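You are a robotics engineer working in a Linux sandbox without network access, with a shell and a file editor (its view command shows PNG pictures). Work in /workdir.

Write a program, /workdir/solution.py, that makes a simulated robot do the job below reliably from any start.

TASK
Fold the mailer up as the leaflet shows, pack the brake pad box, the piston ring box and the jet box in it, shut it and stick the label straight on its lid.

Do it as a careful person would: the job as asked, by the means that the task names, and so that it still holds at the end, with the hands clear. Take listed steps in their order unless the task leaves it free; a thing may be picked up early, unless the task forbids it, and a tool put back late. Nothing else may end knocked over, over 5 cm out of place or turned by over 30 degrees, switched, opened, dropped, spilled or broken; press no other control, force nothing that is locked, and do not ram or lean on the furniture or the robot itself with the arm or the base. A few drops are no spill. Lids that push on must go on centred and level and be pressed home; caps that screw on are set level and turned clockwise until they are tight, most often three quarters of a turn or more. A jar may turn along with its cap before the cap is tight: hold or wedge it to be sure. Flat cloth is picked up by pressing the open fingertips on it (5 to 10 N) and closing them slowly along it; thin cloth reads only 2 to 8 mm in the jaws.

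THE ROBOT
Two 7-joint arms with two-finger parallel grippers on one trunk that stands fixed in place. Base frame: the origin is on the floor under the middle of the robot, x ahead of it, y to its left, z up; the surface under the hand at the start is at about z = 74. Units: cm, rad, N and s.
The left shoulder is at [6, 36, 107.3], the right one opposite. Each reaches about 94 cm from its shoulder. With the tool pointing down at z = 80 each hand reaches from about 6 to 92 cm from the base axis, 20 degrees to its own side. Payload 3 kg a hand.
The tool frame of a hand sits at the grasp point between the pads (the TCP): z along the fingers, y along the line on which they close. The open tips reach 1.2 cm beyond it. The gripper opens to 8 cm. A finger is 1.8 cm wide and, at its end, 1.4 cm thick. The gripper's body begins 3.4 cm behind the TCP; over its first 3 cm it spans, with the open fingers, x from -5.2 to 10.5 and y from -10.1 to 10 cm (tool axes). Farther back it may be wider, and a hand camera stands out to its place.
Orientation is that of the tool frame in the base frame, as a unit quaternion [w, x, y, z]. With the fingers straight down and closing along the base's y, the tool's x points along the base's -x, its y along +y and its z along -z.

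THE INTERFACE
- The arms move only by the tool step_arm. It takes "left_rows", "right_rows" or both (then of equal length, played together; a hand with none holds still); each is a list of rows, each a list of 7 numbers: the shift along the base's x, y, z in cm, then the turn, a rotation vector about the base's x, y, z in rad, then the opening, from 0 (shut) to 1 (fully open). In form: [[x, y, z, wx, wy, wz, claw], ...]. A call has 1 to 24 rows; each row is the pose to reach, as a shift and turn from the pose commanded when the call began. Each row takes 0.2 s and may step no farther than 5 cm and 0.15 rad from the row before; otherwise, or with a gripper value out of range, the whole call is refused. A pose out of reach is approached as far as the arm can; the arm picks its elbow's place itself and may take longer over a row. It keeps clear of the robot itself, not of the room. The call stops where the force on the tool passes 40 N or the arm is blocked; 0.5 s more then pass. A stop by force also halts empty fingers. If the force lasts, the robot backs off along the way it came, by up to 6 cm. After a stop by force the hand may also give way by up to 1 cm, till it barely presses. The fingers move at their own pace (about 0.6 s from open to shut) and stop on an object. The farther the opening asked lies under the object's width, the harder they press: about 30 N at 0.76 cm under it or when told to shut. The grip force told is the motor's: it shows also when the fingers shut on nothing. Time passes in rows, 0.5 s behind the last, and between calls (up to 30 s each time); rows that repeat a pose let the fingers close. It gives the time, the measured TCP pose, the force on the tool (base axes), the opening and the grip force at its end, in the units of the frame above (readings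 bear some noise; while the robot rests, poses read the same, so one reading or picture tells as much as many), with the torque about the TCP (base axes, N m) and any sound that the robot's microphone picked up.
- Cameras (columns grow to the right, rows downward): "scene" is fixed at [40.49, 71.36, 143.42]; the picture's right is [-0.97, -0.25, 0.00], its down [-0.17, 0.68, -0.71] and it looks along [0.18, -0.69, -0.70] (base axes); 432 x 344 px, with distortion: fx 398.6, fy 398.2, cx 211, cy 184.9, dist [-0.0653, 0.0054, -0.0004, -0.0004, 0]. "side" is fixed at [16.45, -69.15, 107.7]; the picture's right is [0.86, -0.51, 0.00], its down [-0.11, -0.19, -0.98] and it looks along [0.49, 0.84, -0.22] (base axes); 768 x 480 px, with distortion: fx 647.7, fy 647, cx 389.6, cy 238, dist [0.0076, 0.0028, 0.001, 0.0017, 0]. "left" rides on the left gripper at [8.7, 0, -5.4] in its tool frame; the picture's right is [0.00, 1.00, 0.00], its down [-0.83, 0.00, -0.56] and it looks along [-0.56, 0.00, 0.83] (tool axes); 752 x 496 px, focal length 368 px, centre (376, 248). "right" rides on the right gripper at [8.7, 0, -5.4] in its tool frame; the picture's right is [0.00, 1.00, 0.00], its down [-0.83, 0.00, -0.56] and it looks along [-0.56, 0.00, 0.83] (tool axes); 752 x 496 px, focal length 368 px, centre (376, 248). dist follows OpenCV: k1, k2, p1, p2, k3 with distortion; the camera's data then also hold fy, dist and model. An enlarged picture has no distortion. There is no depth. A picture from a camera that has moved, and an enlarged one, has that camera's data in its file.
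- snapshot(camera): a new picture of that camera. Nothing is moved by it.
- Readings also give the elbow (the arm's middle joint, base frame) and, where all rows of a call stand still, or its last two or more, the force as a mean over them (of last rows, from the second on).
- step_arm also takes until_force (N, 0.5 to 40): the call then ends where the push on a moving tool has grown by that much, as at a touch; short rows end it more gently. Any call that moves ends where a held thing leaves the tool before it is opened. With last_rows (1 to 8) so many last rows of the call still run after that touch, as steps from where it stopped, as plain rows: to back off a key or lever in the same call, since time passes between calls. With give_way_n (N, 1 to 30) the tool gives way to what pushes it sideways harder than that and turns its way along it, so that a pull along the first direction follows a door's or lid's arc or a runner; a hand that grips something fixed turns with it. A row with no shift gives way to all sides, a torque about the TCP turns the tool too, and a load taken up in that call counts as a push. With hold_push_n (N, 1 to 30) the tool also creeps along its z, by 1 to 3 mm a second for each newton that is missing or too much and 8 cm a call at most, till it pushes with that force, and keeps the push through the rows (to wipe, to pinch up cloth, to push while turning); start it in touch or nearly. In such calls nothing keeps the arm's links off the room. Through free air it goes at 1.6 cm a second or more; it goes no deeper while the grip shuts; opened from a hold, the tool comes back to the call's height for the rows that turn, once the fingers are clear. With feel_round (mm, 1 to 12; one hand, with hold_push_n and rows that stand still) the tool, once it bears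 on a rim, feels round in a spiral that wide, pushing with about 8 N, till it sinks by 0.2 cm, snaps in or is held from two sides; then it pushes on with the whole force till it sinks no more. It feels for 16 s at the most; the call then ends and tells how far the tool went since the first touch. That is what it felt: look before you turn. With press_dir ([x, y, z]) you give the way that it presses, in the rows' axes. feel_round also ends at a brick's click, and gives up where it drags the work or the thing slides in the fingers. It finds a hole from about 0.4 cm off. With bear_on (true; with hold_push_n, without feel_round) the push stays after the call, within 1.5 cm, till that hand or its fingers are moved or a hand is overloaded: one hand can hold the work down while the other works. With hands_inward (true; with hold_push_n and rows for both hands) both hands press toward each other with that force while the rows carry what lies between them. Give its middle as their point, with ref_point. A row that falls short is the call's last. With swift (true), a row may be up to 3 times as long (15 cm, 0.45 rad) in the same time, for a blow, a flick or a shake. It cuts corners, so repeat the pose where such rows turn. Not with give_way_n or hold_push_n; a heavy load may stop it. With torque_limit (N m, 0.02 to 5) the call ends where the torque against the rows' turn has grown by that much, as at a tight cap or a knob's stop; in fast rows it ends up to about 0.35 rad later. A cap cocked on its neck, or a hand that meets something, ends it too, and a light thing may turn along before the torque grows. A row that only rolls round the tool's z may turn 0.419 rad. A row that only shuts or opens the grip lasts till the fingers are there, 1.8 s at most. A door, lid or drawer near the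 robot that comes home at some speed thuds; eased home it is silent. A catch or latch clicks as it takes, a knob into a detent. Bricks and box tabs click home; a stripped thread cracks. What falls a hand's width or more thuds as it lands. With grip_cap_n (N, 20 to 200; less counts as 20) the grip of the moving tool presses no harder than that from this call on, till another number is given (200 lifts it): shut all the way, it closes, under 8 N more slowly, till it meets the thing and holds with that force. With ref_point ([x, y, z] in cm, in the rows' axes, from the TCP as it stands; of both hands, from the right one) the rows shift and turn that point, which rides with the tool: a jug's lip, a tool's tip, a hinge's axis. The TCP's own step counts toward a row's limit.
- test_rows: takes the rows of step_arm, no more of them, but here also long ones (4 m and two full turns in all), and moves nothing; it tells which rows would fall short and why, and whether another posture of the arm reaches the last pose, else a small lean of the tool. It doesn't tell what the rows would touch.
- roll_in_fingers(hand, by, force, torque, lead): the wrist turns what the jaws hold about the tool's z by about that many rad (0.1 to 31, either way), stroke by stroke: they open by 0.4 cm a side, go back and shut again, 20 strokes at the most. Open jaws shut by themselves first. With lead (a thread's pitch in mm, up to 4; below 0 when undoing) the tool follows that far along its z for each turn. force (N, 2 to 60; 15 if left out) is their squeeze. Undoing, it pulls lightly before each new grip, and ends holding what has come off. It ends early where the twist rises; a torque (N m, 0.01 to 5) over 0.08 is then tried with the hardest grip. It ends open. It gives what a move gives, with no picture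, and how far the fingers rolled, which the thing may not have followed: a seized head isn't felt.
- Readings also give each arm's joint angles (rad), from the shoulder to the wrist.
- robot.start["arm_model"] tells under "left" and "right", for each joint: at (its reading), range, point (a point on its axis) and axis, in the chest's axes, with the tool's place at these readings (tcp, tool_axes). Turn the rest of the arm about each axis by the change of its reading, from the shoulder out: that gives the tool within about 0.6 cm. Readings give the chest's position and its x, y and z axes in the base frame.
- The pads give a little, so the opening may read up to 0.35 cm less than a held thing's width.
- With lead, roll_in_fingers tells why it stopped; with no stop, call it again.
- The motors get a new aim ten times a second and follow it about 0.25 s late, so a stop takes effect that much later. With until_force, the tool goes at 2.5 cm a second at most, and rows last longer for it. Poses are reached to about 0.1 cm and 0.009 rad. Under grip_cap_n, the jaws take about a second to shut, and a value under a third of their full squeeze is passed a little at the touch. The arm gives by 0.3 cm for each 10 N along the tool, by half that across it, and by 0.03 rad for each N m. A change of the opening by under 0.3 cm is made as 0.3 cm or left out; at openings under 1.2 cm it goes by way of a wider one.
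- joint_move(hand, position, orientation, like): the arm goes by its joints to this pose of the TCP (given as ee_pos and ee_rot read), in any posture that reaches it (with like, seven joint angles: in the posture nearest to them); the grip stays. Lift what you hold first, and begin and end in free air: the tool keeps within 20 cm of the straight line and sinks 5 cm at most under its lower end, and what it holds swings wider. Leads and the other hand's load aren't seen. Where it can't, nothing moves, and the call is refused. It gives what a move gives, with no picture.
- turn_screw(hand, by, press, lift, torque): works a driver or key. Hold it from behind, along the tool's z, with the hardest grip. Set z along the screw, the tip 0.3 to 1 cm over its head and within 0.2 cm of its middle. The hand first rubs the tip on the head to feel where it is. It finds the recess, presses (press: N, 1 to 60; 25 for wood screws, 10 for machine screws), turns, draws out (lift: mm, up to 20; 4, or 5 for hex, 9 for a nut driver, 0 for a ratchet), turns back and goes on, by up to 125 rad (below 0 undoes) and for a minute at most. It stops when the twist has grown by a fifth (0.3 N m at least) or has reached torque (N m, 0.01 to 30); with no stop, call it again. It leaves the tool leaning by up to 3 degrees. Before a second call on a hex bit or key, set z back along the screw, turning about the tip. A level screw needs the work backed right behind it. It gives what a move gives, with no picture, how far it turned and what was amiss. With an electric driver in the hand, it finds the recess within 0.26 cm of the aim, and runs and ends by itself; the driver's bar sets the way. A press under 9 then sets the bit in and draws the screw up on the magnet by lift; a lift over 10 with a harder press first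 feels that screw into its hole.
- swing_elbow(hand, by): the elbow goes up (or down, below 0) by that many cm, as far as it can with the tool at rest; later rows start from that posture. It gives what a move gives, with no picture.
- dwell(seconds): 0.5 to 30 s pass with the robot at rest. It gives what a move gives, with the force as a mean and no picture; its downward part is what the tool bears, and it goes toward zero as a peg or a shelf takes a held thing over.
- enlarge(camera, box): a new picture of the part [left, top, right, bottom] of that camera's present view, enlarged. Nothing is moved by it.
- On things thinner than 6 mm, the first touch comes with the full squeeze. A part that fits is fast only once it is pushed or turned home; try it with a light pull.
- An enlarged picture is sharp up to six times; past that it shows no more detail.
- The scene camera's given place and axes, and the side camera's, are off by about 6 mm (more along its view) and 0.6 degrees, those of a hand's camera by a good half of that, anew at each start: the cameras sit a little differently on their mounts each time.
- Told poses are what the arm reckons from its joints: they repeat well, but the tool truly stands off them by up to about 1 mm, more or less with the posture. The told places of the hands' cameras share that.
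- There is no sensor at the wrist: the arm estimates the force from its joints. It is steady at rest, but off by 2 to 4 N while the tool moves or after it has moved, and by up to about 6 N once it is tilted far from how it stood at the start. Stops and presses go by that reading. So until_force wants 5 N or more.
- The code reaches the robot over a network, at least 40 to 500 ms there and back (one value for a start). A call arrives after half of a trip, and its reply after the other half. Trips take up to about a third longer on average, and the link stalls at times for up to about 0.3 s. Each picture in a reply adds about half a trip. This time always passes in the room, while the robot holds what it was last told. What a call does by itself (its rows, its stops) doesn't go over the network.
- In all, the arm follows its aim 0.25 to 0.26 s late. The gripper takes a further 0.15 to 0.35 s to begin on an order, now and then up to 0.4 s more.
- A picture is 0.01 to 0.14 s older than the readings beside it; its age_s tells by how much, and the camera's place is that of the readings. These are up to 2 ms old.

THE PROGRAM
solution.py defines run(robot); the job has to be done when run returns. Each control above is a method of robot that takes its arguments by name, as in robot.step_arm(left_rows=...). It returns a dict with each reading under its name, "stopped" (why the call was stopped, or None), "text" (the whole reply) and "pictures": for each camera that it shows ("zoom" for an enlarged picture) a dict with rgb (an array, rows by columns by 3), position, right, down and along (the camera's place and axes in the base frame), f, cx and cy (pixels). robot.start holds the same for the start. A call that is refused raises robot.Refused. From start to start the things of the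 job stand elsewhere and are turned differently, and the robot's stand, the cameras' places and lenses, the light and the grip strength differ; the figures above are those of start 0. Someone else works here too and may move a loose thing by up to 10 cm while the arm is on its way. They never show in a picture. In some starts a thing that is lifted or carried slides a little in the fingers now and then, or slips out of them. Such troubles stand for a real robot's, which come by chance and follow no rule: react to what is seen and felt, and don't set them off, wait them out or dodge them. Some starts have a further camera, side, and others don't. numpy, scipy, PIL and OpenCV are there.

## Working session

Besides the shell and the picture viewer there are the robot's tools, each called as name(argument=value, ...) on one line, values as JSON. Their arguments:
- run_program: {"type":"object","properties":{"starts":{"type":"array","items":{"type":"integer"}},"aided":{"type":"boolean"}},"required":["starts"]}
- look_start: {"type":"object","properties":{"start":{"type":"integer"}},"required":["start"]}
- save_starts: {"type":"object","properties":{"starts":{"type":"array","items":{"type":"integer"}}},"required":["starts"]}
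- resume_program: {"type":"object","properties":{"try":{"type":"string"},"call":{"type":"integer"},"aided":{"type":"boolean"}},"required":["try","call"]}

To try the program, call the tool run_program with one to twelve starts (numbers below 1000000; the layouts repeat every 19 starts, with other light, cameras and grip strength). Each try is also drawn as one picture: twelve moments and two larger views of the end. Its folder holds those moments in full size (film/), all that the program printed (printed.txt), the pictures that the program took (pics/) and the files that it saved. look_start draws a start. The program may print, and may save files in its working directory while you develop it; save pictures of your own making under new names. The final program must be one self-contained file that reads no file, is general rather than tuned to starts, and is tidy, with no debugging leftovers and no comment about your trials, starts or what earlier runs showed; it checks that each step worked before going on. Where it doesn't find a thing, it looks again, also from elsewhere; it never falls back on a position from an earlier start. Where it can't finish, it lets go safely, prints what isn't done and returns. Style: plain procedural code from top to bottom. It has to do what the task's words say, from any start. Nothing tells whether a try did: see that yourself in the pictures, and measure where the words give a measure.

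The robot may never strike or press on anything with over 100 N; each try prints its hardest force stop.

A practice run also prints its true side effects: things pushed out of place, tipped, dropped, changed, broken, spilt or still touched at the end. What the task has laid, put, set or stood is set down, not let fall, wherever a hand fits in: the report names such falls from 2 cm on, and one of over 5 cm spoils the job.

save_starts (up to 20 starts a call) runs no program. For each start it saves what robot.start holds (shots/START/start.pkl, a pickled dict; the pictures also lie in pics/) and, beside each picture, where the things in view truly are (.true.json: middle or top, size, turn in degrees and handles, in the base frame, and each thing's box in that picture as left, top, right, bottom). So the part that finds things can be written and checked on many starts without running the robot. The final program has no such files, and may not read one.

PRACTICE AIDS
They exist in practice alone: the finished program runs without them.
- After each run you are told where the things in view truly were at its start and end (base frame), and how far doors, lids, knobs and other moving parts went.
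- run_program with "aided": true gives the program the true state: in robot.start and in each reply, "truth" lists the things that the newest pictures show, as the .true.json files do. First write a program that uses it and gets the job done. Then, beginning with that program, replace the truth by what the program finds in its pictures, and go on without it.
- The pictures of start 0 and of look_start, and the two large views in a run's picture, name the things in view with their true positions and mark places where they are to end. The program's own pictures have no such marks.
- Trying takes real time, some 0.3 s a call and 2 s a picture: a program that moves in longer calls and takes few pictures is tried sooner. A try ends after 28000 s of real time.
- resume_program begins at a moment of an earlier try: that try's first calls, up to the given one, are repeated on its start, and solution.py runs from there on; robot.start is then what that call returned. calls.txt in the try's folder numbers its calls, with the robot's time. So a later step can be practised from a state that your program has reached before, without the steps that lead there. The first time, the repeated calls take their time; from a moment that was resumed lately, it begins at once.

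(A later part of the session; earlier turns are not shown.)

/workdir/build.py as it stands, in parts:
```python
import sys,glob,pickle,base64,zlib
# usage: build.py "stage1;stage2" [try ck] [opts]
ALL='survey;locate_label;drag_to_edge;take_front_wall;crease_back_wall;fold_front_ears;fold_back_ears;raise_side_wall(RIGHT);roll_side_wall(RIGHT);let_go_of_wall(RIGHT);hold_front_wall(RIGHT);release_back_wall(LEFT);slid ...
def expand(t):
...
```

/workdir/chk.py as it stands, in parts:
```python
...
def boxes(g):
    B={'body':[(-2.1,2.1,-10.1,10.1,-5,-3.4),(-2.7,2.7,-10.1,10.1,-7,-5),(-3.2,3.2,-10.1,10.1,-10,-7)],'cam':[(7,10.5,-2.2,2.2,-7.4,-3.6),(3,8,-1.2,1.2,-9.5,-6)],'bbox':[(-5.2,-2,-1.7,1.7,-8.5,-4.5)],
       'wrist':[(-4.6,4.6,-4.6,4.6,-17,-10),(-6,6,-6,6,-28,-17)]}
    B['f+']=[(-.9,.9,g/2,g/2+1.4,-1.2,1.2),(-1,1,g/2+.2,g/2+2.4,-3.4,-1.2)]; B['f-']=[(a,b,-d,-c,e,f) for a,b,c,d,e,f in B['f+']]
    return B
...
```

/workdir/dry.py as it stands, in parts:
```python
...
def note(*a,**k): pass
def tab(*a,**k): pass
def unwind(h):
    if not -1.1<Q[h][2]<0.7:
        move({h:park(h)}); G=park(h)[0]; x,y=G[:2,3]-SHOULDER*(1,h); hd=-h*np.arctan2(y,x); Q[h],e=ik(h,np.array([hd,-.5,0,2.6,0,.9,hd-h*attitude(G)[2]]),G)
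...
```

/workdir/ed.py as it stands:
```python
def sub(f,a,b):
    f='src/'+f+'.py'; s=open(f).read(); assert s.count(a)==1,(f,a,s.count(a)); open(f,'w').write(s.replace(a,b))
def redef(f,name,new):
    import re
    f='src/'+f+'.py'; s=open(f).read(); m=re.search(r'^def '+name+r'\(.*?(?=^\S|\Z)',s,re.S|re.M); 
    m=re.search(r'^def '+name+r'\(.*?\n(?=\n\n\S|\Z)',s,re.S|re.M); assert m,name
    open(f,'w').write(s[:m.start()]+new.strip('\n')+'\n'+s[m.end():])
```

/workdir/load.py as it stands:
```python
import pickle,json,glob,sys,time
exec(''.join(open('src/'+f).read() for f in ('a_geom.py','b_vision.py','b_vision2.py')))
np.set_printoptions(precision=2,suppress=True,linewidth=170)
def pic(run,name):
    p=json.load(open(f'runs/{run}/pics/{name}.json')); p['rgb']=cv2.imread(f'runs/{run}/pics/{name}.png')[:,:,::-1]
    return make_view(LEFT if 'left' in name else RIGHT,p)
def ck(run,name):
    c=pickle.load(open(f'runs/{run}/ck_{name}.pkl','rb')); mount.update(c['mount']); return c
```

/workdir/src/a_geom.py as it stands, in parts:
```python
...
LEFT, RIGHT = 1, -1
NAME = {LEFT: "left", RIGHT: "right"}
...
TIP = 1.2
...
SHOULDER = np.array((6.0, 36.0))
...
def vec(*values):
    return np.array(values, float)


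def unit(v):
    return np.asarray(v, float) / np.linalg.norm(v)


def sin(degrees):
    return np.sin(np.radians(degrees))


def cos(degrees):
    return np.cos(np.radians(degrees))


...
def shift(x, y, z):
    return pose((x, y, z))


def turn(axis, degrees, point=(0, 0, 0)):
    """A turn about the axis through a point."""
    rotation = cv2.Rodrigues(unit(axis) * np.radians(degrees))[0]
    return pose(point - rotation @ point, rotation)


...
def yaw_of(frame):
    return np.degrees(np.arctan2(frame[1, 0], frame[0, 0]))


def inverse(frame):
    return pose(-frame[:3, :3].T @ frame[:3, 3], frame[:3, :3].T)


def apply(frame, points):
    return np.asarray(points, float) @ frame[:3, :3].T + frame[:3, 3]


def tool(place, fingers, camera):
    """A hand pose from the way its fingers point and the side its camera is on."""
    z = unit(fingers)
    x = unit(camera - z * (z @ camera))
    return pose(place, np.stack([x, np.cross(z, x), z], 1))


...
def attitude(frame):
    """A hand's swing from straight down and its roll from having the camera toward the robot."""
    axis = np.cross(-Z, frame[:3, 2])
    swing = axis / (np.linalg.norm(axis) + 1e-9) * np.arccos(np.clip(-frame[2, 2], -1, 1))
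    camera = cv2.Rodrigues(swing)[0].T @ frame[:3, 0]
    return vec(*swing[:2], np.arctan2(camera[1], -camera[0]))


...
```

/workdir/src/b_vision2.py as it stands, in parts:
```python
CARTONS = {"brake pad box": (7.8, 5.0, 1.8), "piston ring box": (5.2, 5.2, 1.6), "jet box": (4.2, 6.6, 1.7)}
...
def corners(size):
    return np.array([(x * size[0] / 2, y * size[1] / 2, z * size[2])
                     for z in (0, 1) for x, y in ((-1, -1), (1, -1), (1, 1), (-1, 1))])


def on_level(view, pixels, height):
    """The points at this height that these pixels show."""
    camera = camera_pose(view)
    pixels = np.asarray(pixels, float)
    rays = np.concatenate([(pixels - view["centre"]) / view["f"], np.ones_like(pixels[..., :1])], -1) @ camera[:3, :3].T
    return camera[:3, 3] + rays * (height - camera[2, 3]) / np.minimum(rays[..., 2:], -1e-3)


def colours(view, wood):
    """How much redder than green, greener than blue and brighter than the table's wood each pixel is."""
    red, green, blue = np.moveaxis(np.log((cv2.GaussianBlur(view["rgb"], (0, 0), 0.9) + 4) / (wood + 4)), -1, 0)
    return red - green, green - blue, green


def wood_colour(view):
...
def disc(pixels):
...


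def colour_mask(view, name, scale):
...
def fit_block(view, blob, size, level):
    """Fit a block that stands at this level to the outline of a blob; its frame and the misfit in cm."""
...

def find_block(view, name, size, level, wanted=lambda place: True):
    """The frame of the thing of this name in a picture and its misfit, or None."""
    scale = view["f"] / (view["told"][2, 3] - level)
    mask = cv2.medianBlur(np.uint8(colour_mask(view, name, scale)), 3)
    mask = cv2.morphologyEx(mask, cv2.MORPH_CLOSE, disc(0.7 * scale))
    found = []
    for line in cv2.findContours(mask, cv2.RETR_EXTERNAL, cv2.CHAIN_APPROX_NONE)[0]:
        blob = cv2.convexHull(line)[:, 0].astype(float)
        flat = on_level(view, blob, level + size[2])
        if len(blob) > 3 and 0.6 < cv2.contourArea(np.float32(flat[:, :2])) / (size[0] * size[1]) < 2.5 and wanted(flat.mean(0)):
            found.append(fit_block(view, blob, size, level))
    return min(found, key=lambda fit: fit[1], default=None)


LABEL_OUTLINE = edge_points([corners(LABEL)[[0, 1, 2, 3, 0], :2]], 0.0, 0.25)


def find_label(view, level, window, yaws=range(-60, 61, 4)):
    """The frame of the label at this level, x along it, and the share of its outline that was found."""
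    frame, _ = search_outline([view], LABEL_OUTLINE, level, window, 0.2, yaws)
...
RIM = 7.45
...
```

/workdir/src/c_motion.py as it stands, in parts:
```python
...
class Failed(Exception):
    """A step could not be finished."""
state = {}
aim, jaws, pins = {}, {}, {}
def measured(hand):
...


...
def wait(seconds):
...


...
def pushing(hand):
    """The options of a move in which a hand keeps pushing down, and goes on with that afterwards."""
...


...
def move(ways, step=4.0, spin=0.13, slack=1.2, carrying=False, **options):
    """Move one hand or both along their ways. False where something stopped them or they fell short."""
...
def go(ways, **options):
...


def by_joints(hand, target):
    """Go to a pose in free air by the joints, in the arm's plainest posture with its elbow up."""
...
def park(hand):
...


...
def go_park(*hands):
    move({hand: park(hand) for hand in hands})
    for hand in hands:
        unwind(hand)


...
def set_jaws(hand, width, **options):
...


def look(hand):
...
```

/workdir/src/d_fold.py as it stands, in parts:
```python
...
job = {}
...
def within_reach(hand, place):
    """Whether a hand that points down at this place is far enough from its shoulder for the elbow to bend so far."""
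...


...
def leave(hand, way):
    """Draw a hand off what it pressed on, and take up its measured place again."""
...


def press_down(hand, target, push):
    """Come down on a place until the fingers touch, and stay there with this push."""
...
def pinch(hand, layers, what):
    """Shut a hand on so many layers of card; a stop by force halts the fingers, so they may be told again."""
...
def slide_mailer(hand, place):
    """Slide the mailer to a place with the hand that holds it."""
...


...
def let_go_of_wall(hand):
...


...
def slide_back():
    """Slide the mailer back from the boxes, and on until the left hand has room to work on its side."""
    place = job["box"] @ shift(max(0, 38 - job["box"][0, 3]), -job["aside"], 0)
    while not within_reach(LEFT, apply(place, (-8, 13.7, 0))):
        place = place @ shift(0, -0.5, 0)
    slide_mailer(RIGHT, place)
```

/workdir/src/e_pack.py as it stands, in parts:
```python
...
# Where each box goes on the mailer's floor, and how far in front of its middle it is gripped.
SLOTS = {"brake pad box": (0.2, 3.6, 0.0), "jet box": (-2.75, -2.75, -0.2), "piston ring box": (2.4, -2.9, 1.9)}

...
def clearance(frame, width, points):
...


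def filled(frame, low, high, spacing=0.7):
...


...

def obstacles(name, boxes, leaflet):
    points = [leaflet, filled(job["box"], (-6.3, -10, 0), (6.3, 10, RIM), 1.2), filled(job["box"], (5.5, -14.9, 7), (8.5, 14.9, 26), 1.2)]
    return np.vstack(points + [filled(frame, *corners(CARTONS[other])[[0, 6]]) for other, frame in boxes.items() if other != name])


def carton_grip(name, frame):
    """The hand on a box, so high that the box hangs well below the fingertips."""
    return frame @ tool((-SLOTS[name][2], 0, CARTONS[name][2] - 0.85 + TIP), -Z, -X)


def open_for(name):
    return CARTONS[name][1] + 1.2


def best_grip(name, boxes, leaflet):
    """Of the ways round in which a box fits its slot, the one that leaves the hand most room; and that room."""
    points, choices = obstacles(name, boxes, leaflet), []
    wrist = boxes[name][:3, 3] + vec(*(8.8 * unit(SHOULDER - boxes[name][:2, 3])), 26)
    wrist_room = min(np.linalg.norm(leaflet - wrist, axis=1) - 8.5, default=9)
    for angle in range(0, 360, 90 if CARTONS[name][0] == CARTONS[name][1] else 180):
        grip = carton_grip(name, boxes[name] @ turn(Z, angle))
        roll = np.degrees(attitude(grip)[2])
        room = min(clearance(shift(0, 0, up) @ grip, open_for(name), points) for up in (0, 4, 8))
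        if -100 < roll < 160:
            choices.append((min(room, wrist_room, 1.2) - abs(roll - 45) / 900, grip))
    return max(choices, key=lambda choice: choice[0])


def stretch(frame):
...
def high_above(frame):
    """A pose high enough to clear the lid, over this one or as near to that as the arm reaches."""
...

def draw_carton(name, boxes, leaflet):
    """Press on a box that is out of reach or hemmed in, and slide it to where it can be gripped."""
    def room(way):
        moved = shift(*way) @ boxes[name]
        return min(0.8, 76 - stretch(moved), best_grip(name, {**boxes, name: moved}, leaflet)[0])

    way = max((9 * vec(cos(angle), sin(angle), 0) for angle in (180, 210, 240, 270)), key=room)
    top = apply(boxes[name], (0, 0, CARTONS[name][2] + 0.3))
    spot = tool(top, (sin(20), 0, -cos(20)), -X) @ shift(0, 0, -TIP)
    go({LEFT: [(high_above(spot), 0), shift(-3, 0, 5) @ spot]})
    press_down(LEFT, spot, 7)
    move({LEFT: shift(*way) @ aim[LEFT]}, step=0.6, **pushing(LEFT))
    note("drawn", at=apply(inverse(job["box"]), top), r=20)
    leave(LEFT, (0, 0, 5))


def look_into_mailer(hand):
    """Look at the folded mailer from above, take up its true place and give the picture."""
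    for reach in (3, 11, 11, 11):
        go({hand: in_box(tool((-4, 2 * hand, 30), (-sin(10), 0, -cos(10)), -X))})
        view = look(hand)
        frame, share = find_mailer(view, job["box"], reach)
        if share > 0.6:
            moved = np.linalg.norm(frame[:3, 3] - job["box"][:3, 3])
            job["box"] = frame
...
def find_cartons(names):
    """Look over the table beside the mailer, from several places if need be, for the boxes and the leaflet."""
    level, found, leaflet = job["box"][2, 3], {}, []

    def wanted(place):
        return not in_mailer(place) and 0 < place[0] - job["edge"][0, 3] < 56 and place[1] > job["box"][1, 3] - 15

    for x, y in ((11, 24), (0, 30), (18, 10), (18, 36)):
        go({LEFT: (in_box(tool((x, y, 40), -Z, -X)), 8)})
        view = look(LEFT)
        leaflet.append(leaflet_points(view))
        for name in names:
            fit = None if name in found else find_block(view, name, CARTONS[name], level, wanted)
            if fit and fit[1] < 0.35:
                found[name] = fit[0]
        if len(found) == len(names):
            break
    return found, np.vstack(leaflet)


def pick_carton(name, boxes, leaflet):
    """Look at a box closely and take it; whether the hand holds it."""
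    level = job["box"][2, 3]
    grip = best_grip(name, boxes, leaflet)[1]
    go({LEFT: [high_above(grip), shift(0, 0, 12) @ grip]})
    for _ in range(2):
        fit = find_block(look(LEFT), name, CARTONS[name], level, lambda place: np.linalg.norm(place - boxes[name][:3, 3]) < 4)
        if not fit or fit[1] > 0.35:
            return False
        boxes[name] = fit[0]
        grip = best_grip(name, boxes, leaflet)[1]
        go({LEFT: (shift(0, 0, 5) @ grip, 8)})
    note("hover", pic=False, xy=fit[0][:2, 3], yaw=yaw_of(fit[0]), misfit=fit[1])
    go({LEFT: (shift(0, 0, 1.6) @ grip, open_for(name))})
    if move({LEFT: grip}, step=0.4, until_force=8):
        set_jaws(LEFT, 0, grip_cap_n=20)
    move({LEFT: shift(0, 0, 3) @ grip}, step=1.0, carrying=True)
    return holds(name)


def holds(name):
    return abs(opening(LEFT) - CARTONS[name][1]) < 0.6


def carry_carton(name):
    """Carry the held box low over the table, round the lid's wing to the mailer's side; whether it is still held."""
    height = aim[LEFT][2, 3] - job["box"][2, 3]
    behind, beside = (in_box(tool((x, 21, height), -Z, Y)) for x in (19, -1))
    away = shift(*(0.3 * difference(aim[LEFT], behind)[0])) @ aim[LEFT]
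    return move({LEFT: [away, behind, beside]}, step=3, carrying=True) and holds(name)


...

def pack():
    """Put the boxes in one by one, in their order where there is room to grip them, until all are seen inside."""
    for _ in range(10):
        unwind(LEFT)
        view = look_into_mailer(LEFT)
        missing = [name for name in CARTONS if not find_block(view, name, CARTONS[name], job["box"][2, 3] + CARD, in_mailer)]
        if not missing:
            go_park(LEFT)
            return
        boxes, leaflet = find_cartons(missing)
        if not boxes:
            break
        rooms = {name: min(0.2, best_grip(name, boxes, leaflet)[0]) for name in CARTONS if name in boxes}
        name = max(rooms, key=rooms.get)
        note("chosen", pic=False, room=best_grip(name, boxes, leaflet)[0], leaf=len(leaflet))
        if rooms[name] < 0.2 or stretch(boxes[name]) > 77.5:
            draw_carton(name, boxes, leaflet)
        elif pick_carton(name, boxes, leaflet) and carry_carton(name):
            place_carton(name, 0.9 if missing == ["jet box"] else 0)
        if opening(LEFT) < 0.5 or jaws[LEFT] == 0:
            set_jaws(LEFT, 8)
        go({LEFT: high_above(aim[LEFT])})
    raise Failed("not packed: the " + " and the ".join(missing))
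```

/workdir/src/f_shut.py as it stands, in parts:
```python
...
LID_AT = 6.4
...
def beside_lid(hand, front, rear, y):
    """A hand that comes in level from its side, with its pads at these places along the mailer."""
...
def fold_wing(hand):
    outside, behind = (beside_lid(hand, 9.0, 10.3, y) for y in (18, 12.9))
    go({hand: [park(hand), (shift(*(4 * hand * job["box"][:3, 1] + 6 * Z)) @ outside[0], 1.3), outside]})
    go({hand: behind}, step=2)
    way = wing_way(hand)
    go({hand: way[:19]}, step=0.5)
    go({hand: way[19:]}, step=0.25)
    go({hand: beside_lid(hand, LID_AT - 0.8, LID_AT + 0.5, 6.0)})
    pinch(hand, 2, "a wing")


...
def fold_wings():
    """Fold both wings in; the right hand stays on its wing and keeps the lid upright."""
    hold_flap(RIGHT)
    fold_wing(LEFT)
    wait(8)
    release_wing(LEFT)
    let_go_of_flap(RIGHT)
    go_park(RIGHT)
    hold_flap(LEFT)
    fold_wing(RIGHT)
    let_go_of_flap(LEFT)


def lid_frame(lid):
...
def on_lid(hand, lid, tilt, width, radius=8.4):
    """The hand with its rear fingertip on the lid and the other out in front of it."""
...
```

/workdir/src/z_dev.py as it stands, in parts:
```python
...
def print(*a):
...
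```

```bash
cd /workdir && cp -r src /tmp/src_069 && python3 - <<'E'
from ed import *
redef('b_vision2','find_block','''
def find_block(view, name, size, level, wanted=lambda place: True):
    """The frame of the box of this name in a picture and its misfit, or None; glare may have bleached a part of it."""
    scale = view["f"] / (view["told"][2, 3] - level)
    coloured = cv2.medianBlur(np.uint8(colour_mask(view, name, scale)), 3)
    _, greener, brighter = colours(view, wood_colour(view))
    bleached = (greener < -0.15) & (brighter > 0.4) & (cv2.distanceTransform(1 - coloured, cv2.DIST_L2, 3) < 4 * scale)
    found = []
    for mask in (coloured, coloured | bleached):
        mask = cv2.morphologyEx(mask, cv2.MORPH_CLOSE, disc(0.7 * scale))
        for line in cv2.findContours(mask, cv2.RETR_EXTERNAL, cv2.CHAIN_APPROX_NONE)[0]:
            blob = cv2.convexHull(line)[:, 0].astype(float)
            flat = on_level(view, blob, level + size[2])
            share = cv2.contourArea(np.float32(flat[:, :2])) / (size[0] * size[1])
            tinted = coloured[cv2.fillConvexPoly(np.zeros_like(mask), np.int32(blob), 1) > 0].mean()
            if len(blob) > 3 and 0.6 < share < 2.5 and tinted > 0.2 and wanted(flat.mean(0)):
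                found.append(fit_block(view, blob, size, level))
    return min(found, key=lambda fit: fit[1], default=None)
''')
redef('c_motion','unwind','''
def unwind(hand, leeway=1.0):
    """Where an arm's elbow has swung far round on its way, take the free hand aside and bring the elbow back up."""
    if not -1.1 < state["reply"][NAME[hand] + "_joint angles"][2] / leeway < 0.7:
        move({hand: park(hand)})
        by_joints(hand, park(hand)[0])
''')
sub('c_motion','''    for hand in hands:
        unwind(hand)
''','''    for hand in hands:
        unwind(hand, 0.4)
''')
sub('e_pack','"brake pad box": (0.2, 3.6, 0.0)','"brake pad box": (0.3, 3.4, 0.0)')
sub('e_pack','"piston ring box": (2.4, -2.9, 1.9)','"piston ring box": (2.4, -3.1, 1.9)')
redef('e_pack','obstacles','''
def obstacles(name, boxes, leaflet):
    """Points in the leaflet, in the mailer's body, wings and flap, and in the other boxes."""
    mailer = (((-6.3, -10, 0), (6.3, 10, RIM)), ((5.5, -14.9, 7), (7.5, 14.9, 19)), ((5.5, -8.3, 19), (7.5, 8.3, 26)))
    others = [filled(frame, *corners(CARTONS[other])[[0, 6]]) for other, frame in boxes.items() if other != name]
    return np.vstack([leaflet] + [filled(job["box"], *part, 1.2) for part in mailer] + others)


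def room_for(frame, width, points):
    """How far the left hand, on its way down to a pose, and its wrist and forearm stay from these points."""
    back = unit(SHOULDER - frame[:2, 3])
    arm = [apply(frame, (0, 0, -21)) + vec(*(way * back), 0.2 * (way - 9)) for way in (9, 17, 25, 33)]
    hand = [clearance(shift(0, 0, up) @ frame, width, points) for up in (0, 4, 8)]
    return min(np.linalg.norm(points[:, None] - arm, axis=2).min() - 8, *hand)
''')
redef('e_pack','best_grip','''
def best_grip(name, boxes, leaflet):
    """Of the ways round in which a box fits its slot, the one that leaves the hand most room; and that room."""
    points, choices = obstacles(name, boxes, leaflet), []
    for angle in range(0, 360, 90 if CARTONS[name][0] == CARTONS[name][1] else 180):
        grip = carton_grip(name, boxes[name] @ turn(Z, angle))
        roll = np.degrees(attitude(grip)[2])
        if -100 < roll < 160:
            choices.append((min(room_for(grip, open_for(name), points), 1.2) - abs(roll - 45) / 900, grip))
    return max(choices, key=lambda choice: choice[0])
''')
redef('e_pack','draw_carton','''
def draw_carton(name, boxes, leaflet):
    """Press on a box that is out of reach or hemmed in, and slide it to where it can be gripped."""
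    points, top = obstacles(name, boxes, leaflet), apply(boxes[name], (0, 0, CARTONS[name][2] + 0.3))
    slants = [20] + [0] * int(stretch(boxes[name]) < 72)
    spots = [tool(top, vec(*(sin(slant) * unit(top[:2] - SHOULDER)), -cos(slant)), camera) @ shift(0, 0, -TIP)
             for slant in slants for camera in (-X, Y)]
    spot = max(spots, key=lambda spot: min(2, room_for(spot, 0, points)))

    def room(way):
        moved = shift(*way) @ boxes[name]
        gap = min(np.linalg.norm(points - top - share * way, axis=1).min() for share in (0.5, 1)) - 4
        grip = best_grip(name, {**boxes, name: moved}, leaflet)[0]
        return min(0.8, 76 - stretch(moved), gap, grip, room_for(shift(*way) @ spot, 0, points)) - abs(way[1]) / 100

    ways = [length * vec(cos(angle), sin(angle), 0) for length in (6, 9) for angle in range(0, 360, 30)]
    outermost = max(top[1], job["box"][1, 3] + 28)
    way = max((way for way in ways if top[1] + way[1] < outermost + 0.1 and top[0] + way[0] > job["edge"][0, 3] + 6), key=room)
    go({LEFT: [(high_above(spot), 0), spot @ shift(0, 0, -6)]})
    press_down(LEFT, spot, 7)
    move({LEFT: shift(*way) @ aim[LEFT]}, step=0.6, **pushing(LEFT))
    note("drawn", at=apply(inverse(job["box"]), top), r=20, way=way[:2], room=room(way))
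    leave(LEFT, (0, 0, 5))
''')
sub('e_pack','((11, 24), (0, 30), (18, 10), (18, 36))','((11, 27), (2, 22), (18, 10), (18, 38))')
redef('e_pack','pick_carton','''
def pick_carton(name, boxes, leaflet):
    """Look at a box from close by and take it; whether the hand holds it."""
    def near(place):
        return np.linalg.norm(place - boxes[name][:3, 3]) < 4

    grip = best_grip(name, boxes, leaflet)[1]
    go({LEFT: [(high_above(grip), 8), shift(0, 0, 12) @ grip]})
    for _ in range(2):
        fit = find_block(look(LEFT), name, CARTONS[name], job["box"][2, 3], near)
        if not fit:
            return False
        if fit[1] < 0.25:
            boxes[name] = fit[0]
        room, grip = best_grip(name, boxes, leaflet)
        if room < 0:
            return False
        go({LEFT: shift(0, 0, 5) @ grip})
    note("hover", pic=False, xy=fit[0][:2, 3], yaw=yaw_of(fit[0]), misfit=fit[1])
    go({LEFT: (shift(0, 0, 1.6) @ grip, open_for(name))})
    if move({LEFT: grip}, step=0.4, until_force=8):
        set_jaws(LEFT, 0, grip_cap_n=20)
    move({LEFT: shift(0, 0, 3) @ grip}, step=1.0, carrying=True)
    return holds(name)
''')
sub('e_pack','(x, 21, height)','(x, 23, height)')
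sub('e_pack','''        unwind(LEFT)
        view''','''        unwind(LEFT, 0.6)
        view''')
sub('e_pack','0.9 if missing','0.6 if missing')
sub('e_pack','''def pack():''','''def make_room():
    """Slide the folded mailer to the right, so that its lid stands clear of the left arm's way to the boxes."""
    go_park(LEFT)
    slide_mailer(RIGHT, job["box"] @ shift(0, -max(8, job["box"][1, 3] + 2), 0))


def pack():''')
sub('f_shut','''        slide_mailer(RIGHT, place)
''','''        slide_mailer(RIGHT, shift(x - place[0, 3], 0, 0) @ place)
        note("slid y", pic=False)
        slide_mailer(RIGHT, place)
''')
sub('f_shut','''    go({hand: way[19:]}, step=0.25)
    go({hand: beside_lid(hand, LID_AT - 0.8, LID_AT + 0.5, 6.0)})
    pinch(hand, 2, "a wing")
''','''    go({hand: way[19:]}, step=0.25)
''')
sub('f_shut','''    fold_wing(LEFT)
    wait(8)''','''    fold_wing(LEFT)
    go({LEFT: beside_lid(LEFT, LID_AT - 1.15, LID_AT + 0.15, 5.3)}, step=0.25)
    wait(8)
    note("wing held")''')
sub('f_shut','''    fold_wing(RIGHT)
''','''    fold_wing(RIGHT)
    go({RIGHT: beside_lid(RIGHT, LID_AT - 0.8, LID_AT + 0.5, 6.0)})
    pinch(RIGHT, 2, "a wing")
''')
s=open('build.py').read().replace("let_go_of_wall(LEFT);let_go_of_front_wall","let_go_of_wall(LEFT);make_room;let_go_of_front_wall"); open('build.py','w').write(s)
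E
cat > /tmp/t2.py <<'E'
exec(open('load.py').read())
import os
# all close pictures of boxes from run 069
for d in sorted(glob.glob('runs/069_start*')):
    run=d[5:]; cks=[f for f in os.listdir(d) if f.startswith('ck_let_go_of_front')]
    ck(run,'let_go_of_front_wallRIGHT'); out=[]
    t0=time.time()
    for f in sorted(glob.glob(d+'/pics/*_left.png')):
        n=os.path.basename(f)[:-4]
        if int(n[:3])<290 or len(out)>8: continue
        v=pic(run,n); h=v['told'][2,3]-74
        if h>25: continue
        r={k[0]:find_block(v,k,CARTONS[k],74) for k in CARTONS}
        out.append('h%.0f '%h+' '.join('%s%.2f'%(k,x[1]) for k,x in r.items() if x))
    print(run,' | '.join(out),'%.1fs'%(time.time()-t0))
E
python3 - < /tmp/t2.py
```

```text
069_start1 h20 b0.04 p0.04 j0.35 | h13 b0.02 p0.48 | h19 p0.04 j0.64 | h12 p0.03 | h19 j0.11 | h12 j0.04 2.4s
069_start12 h20 b0.04 p0.04 j0.07 | h13 b0.04 p0.17 j0.35 | h19 p0.04 j0.07 | h12 p0.03 j0.25 | h19 j0.13 | h12 j0.03 2.4s
069_start15 h20 b0.03 p0.04 j0.03 | h13 b0.03 p0.04 j0.33 | h20 p0.03 j0.04 | h13 p0.02 j0.64 | h19 j0.17 | h13 j0.03 2.5s
069_start18 h20 b0.03 p0.04 j0.06 | h20 b0.04 p0.04 j0.06 | h20 b0.03 p0.04 j0.06 | h20 b0.03 p0.04 j0.07 | h20 b0.03 p0.04 j0.06 | h20 b0.03 p0.04 j0.05 | h20 b0.03 p0.04 j0.05 | h20 b0.03 p0.04 j0.07 | h20 b0.03 p0.04 j0.06 3.5s
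069_start8 h20 b0.04 p0.05 j0.04 | h12 b0.03 p0.21 j0.14 | h19 p0.04 | h12 p0.03 | h19 j0.07 | h12 j0.03 2.4s
069_start9 h20 b0.02 p0.03 j0.08 | h13 b0.02 p0.17 j0.34 | h19 p0.04 j0.08 | h12 p0.03 j0.23 | h20 j0.03 | h13 j0.09 | h19 j0.02 | h13 j0.02 3.0s
```

```bash
cd /workdir && python3 - <<'E'
from ed import *
sub('b_vision2','''    bleached = (greener < -0.15) & (brighter > 0.4) & (cv2.distanceTransform(1 - coloured, cv2.DIST_L2, 3) < 4 * scale)
''','''    near = cv2.distanceTransform(1 - coloured, cv2.DIST_L2, 3) < 4 * scale
    bleached = near & (brighter > np.where(greener < -0.15, 0.4, 1.0))
''')
s=open('dry.py').read().replace("def unwind(h):\n    if not -1.1<Q[h][2]<0.7:","def unwind(h,l=1):\n    if not -1.1<Q[h][2]/l<0.7:"); open('dry.py','w').write(s)
E
python3 - < /tmp/t2.py; nproc; for g in "range(0,5)" "range(5,10)" "range(10,15)" "range(15,19)"; do python3 dry.py "$g" > /tmp/dry_$g.txt 2>&1 & done; wait; cat /tmp/dry_range*.txt | grep -E "^[0-9]|pack|make_room|move_mailer|draw|FAIL|Error|let_go_of_front" | cut -c1-200
```

```text
069_start1 h20 b0.04 p0.04 j0.10 | h13 b0.02 p0.48 | h19 p0.04 j0.64 | h12 p0.03 | h19 j0.11 | h12 j0.03 2.3s
069_start12 h20 b0.04 p0.04 j0.07 | h13 b0.04 p0.17 j0.35 | h19 p0.04 j0.07 | h12 p0.03 j0.25 | h19 j0.04 | h12 j0.03 2.4s
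069_start15 h20 b0.03 p0.04 j0.03 | h13 b0.03 p0.04 j0.33 | h20 p0.03 j0.04 | h13 p0.02 j0.64 | h19 j0.04 | h13 j0.03 2.4s
069_start18 h20 b0.03 p0.04 j0.06 | h20 b0.04 p0.04 j0.06 | h20 b0.03 p0.04 j0.06 | h20 b0.03 p0.04 j0.07 | h20 b0.03 p0.04 j0.06 | h20 b0.03 p0.04 j0.05 | h20 b0.03 p0.04 j0.05 | h20 b0.03 p0.04 j0.07 | h20 b0.03 p0.04 j0.06 3.7s
069_start8 h20 b0.04 p0.05 j0.04 | h12 b0.03 p0.21 j0.14 | h19 p0.04 | h12 p0.03 | h19 j0.07 | h12 j0.03 2.4s
069_start9 h20 b0.02 p0.03 j0.08 | h13 b0.02 p0.17 j0.34 | h19 p0.04 j0.08 | h12 p0.03 j0.23 | h20 j0.03 | h13 j0.09 | h19 j0.02 | h13 j0.02 2.8s
2
0 edge 36 y 6 first 1 aside 0.0
1 edge 36 y -2 first -1 aside 3.5
2 edge 31 y 0 first -1 aside 0.0
3 edge 36 y -2 first 1 aside 6.5
4 edge 31 y 8 first -1 aside 0.0
10 edge 31 y -0 first 1 aside 8.0
   let_go_of_front_wall(RIGHT): Rj4=0.00@go_park:597
   move_mailer_in: Rj4=0.00@travel:17
11 edge 26 y 9 first -1 aside 6.5
12 edge 31 y 4 first 1 aside 8.5
   let_go_of_front_wall(RIGHT): Rj4=0.00@let_go_of_fr:1150
   move_mailer_in: Rj4=0.00@travel:17
13 edge 31 y -1 first -1 aside 5.5
14 edge 36 y -2 first 1 aside 0.0
   draw jet box
   draw jet box
15 edge 31 y 4 first -1 aside 0.0
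16 edge 26 y -2 first -1 aside 4.0
   let_go_of_front_wall(RIGHT): Rj4=0.00@let_go_of_fr:1150
   move_mailer_in: Rj4=0.00@travel:17
17 edge 26 y 4 first 1 aside 0.0
18 edge 26 y 1 first -1 aside 6.5
5 edge 36 y -2 first -1 aside 0.0
6 edge 31 y 7 first -1 aside 6.5
   draw piston ring box
7 edge 41 y 5 first -1 aside 0.0
   draw piston ring box
   draw jet box
8 edge 36 y -2 first -1 aside 0.0
9 edge 26 y 12 first -1 aside 0.0
```

```bash
cd /workdir && python3 - <<'E'
from ed import *
redef('e_pack','make_room','''
def make_room():
    """Slide the folded mailer to the right, so that its lid stands clear of the left arm's way to the boxes."""
    go_park(LEFT)
    place = job["box"] @ shift(0, -max(8, job["box"][1, 3] + 2), 0)
    while not within_reach(RIGHT, apply(place, (-9, -10.5, 0))):
        place = place @ shift(0, 0.5, 0)
    slide_mailer(RIGHT, place)
''')
redef('f_shut','push_lid_down','''
def push_lid_down(hand):
    """Press the lid home; the fingertips then stand lower than the tops of the side walls."""
    go({hand: [on_lid(hand, 67, 20, 5.0), on_lid(hand, 69, 10, 5.5), on_lid(hand, 72, 0, 6.2)]}, step=0.4, spin=0.05)
    go({hand: [on_lid(hand, lid, 0, 6.2) for lid in range(74, 87, 2)]}, step=0.3)
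    for push in (12, 18, 25):
        move({hand: shift(0, 0, -1.5) @ on_lid(hand, 86, 0, 6.2)[0]}, step=0.1, until_force=push)
        height = measured(hand)[2, 3] - TIP - job["box"][2, 3]
        note("lid down", z=height)
        wait(3)
        go({hand: shift(0, 0, 2.5) @ aim[hand]}, step=1)
        if height < RIM:
            go({hand: shift(0, 0, 12) @ aim[hand]})
            note("lid free")
            return
    raise Failed("the lid did not go down")
''')
E
python3 build.py ".."
```

```text
(no output)
```

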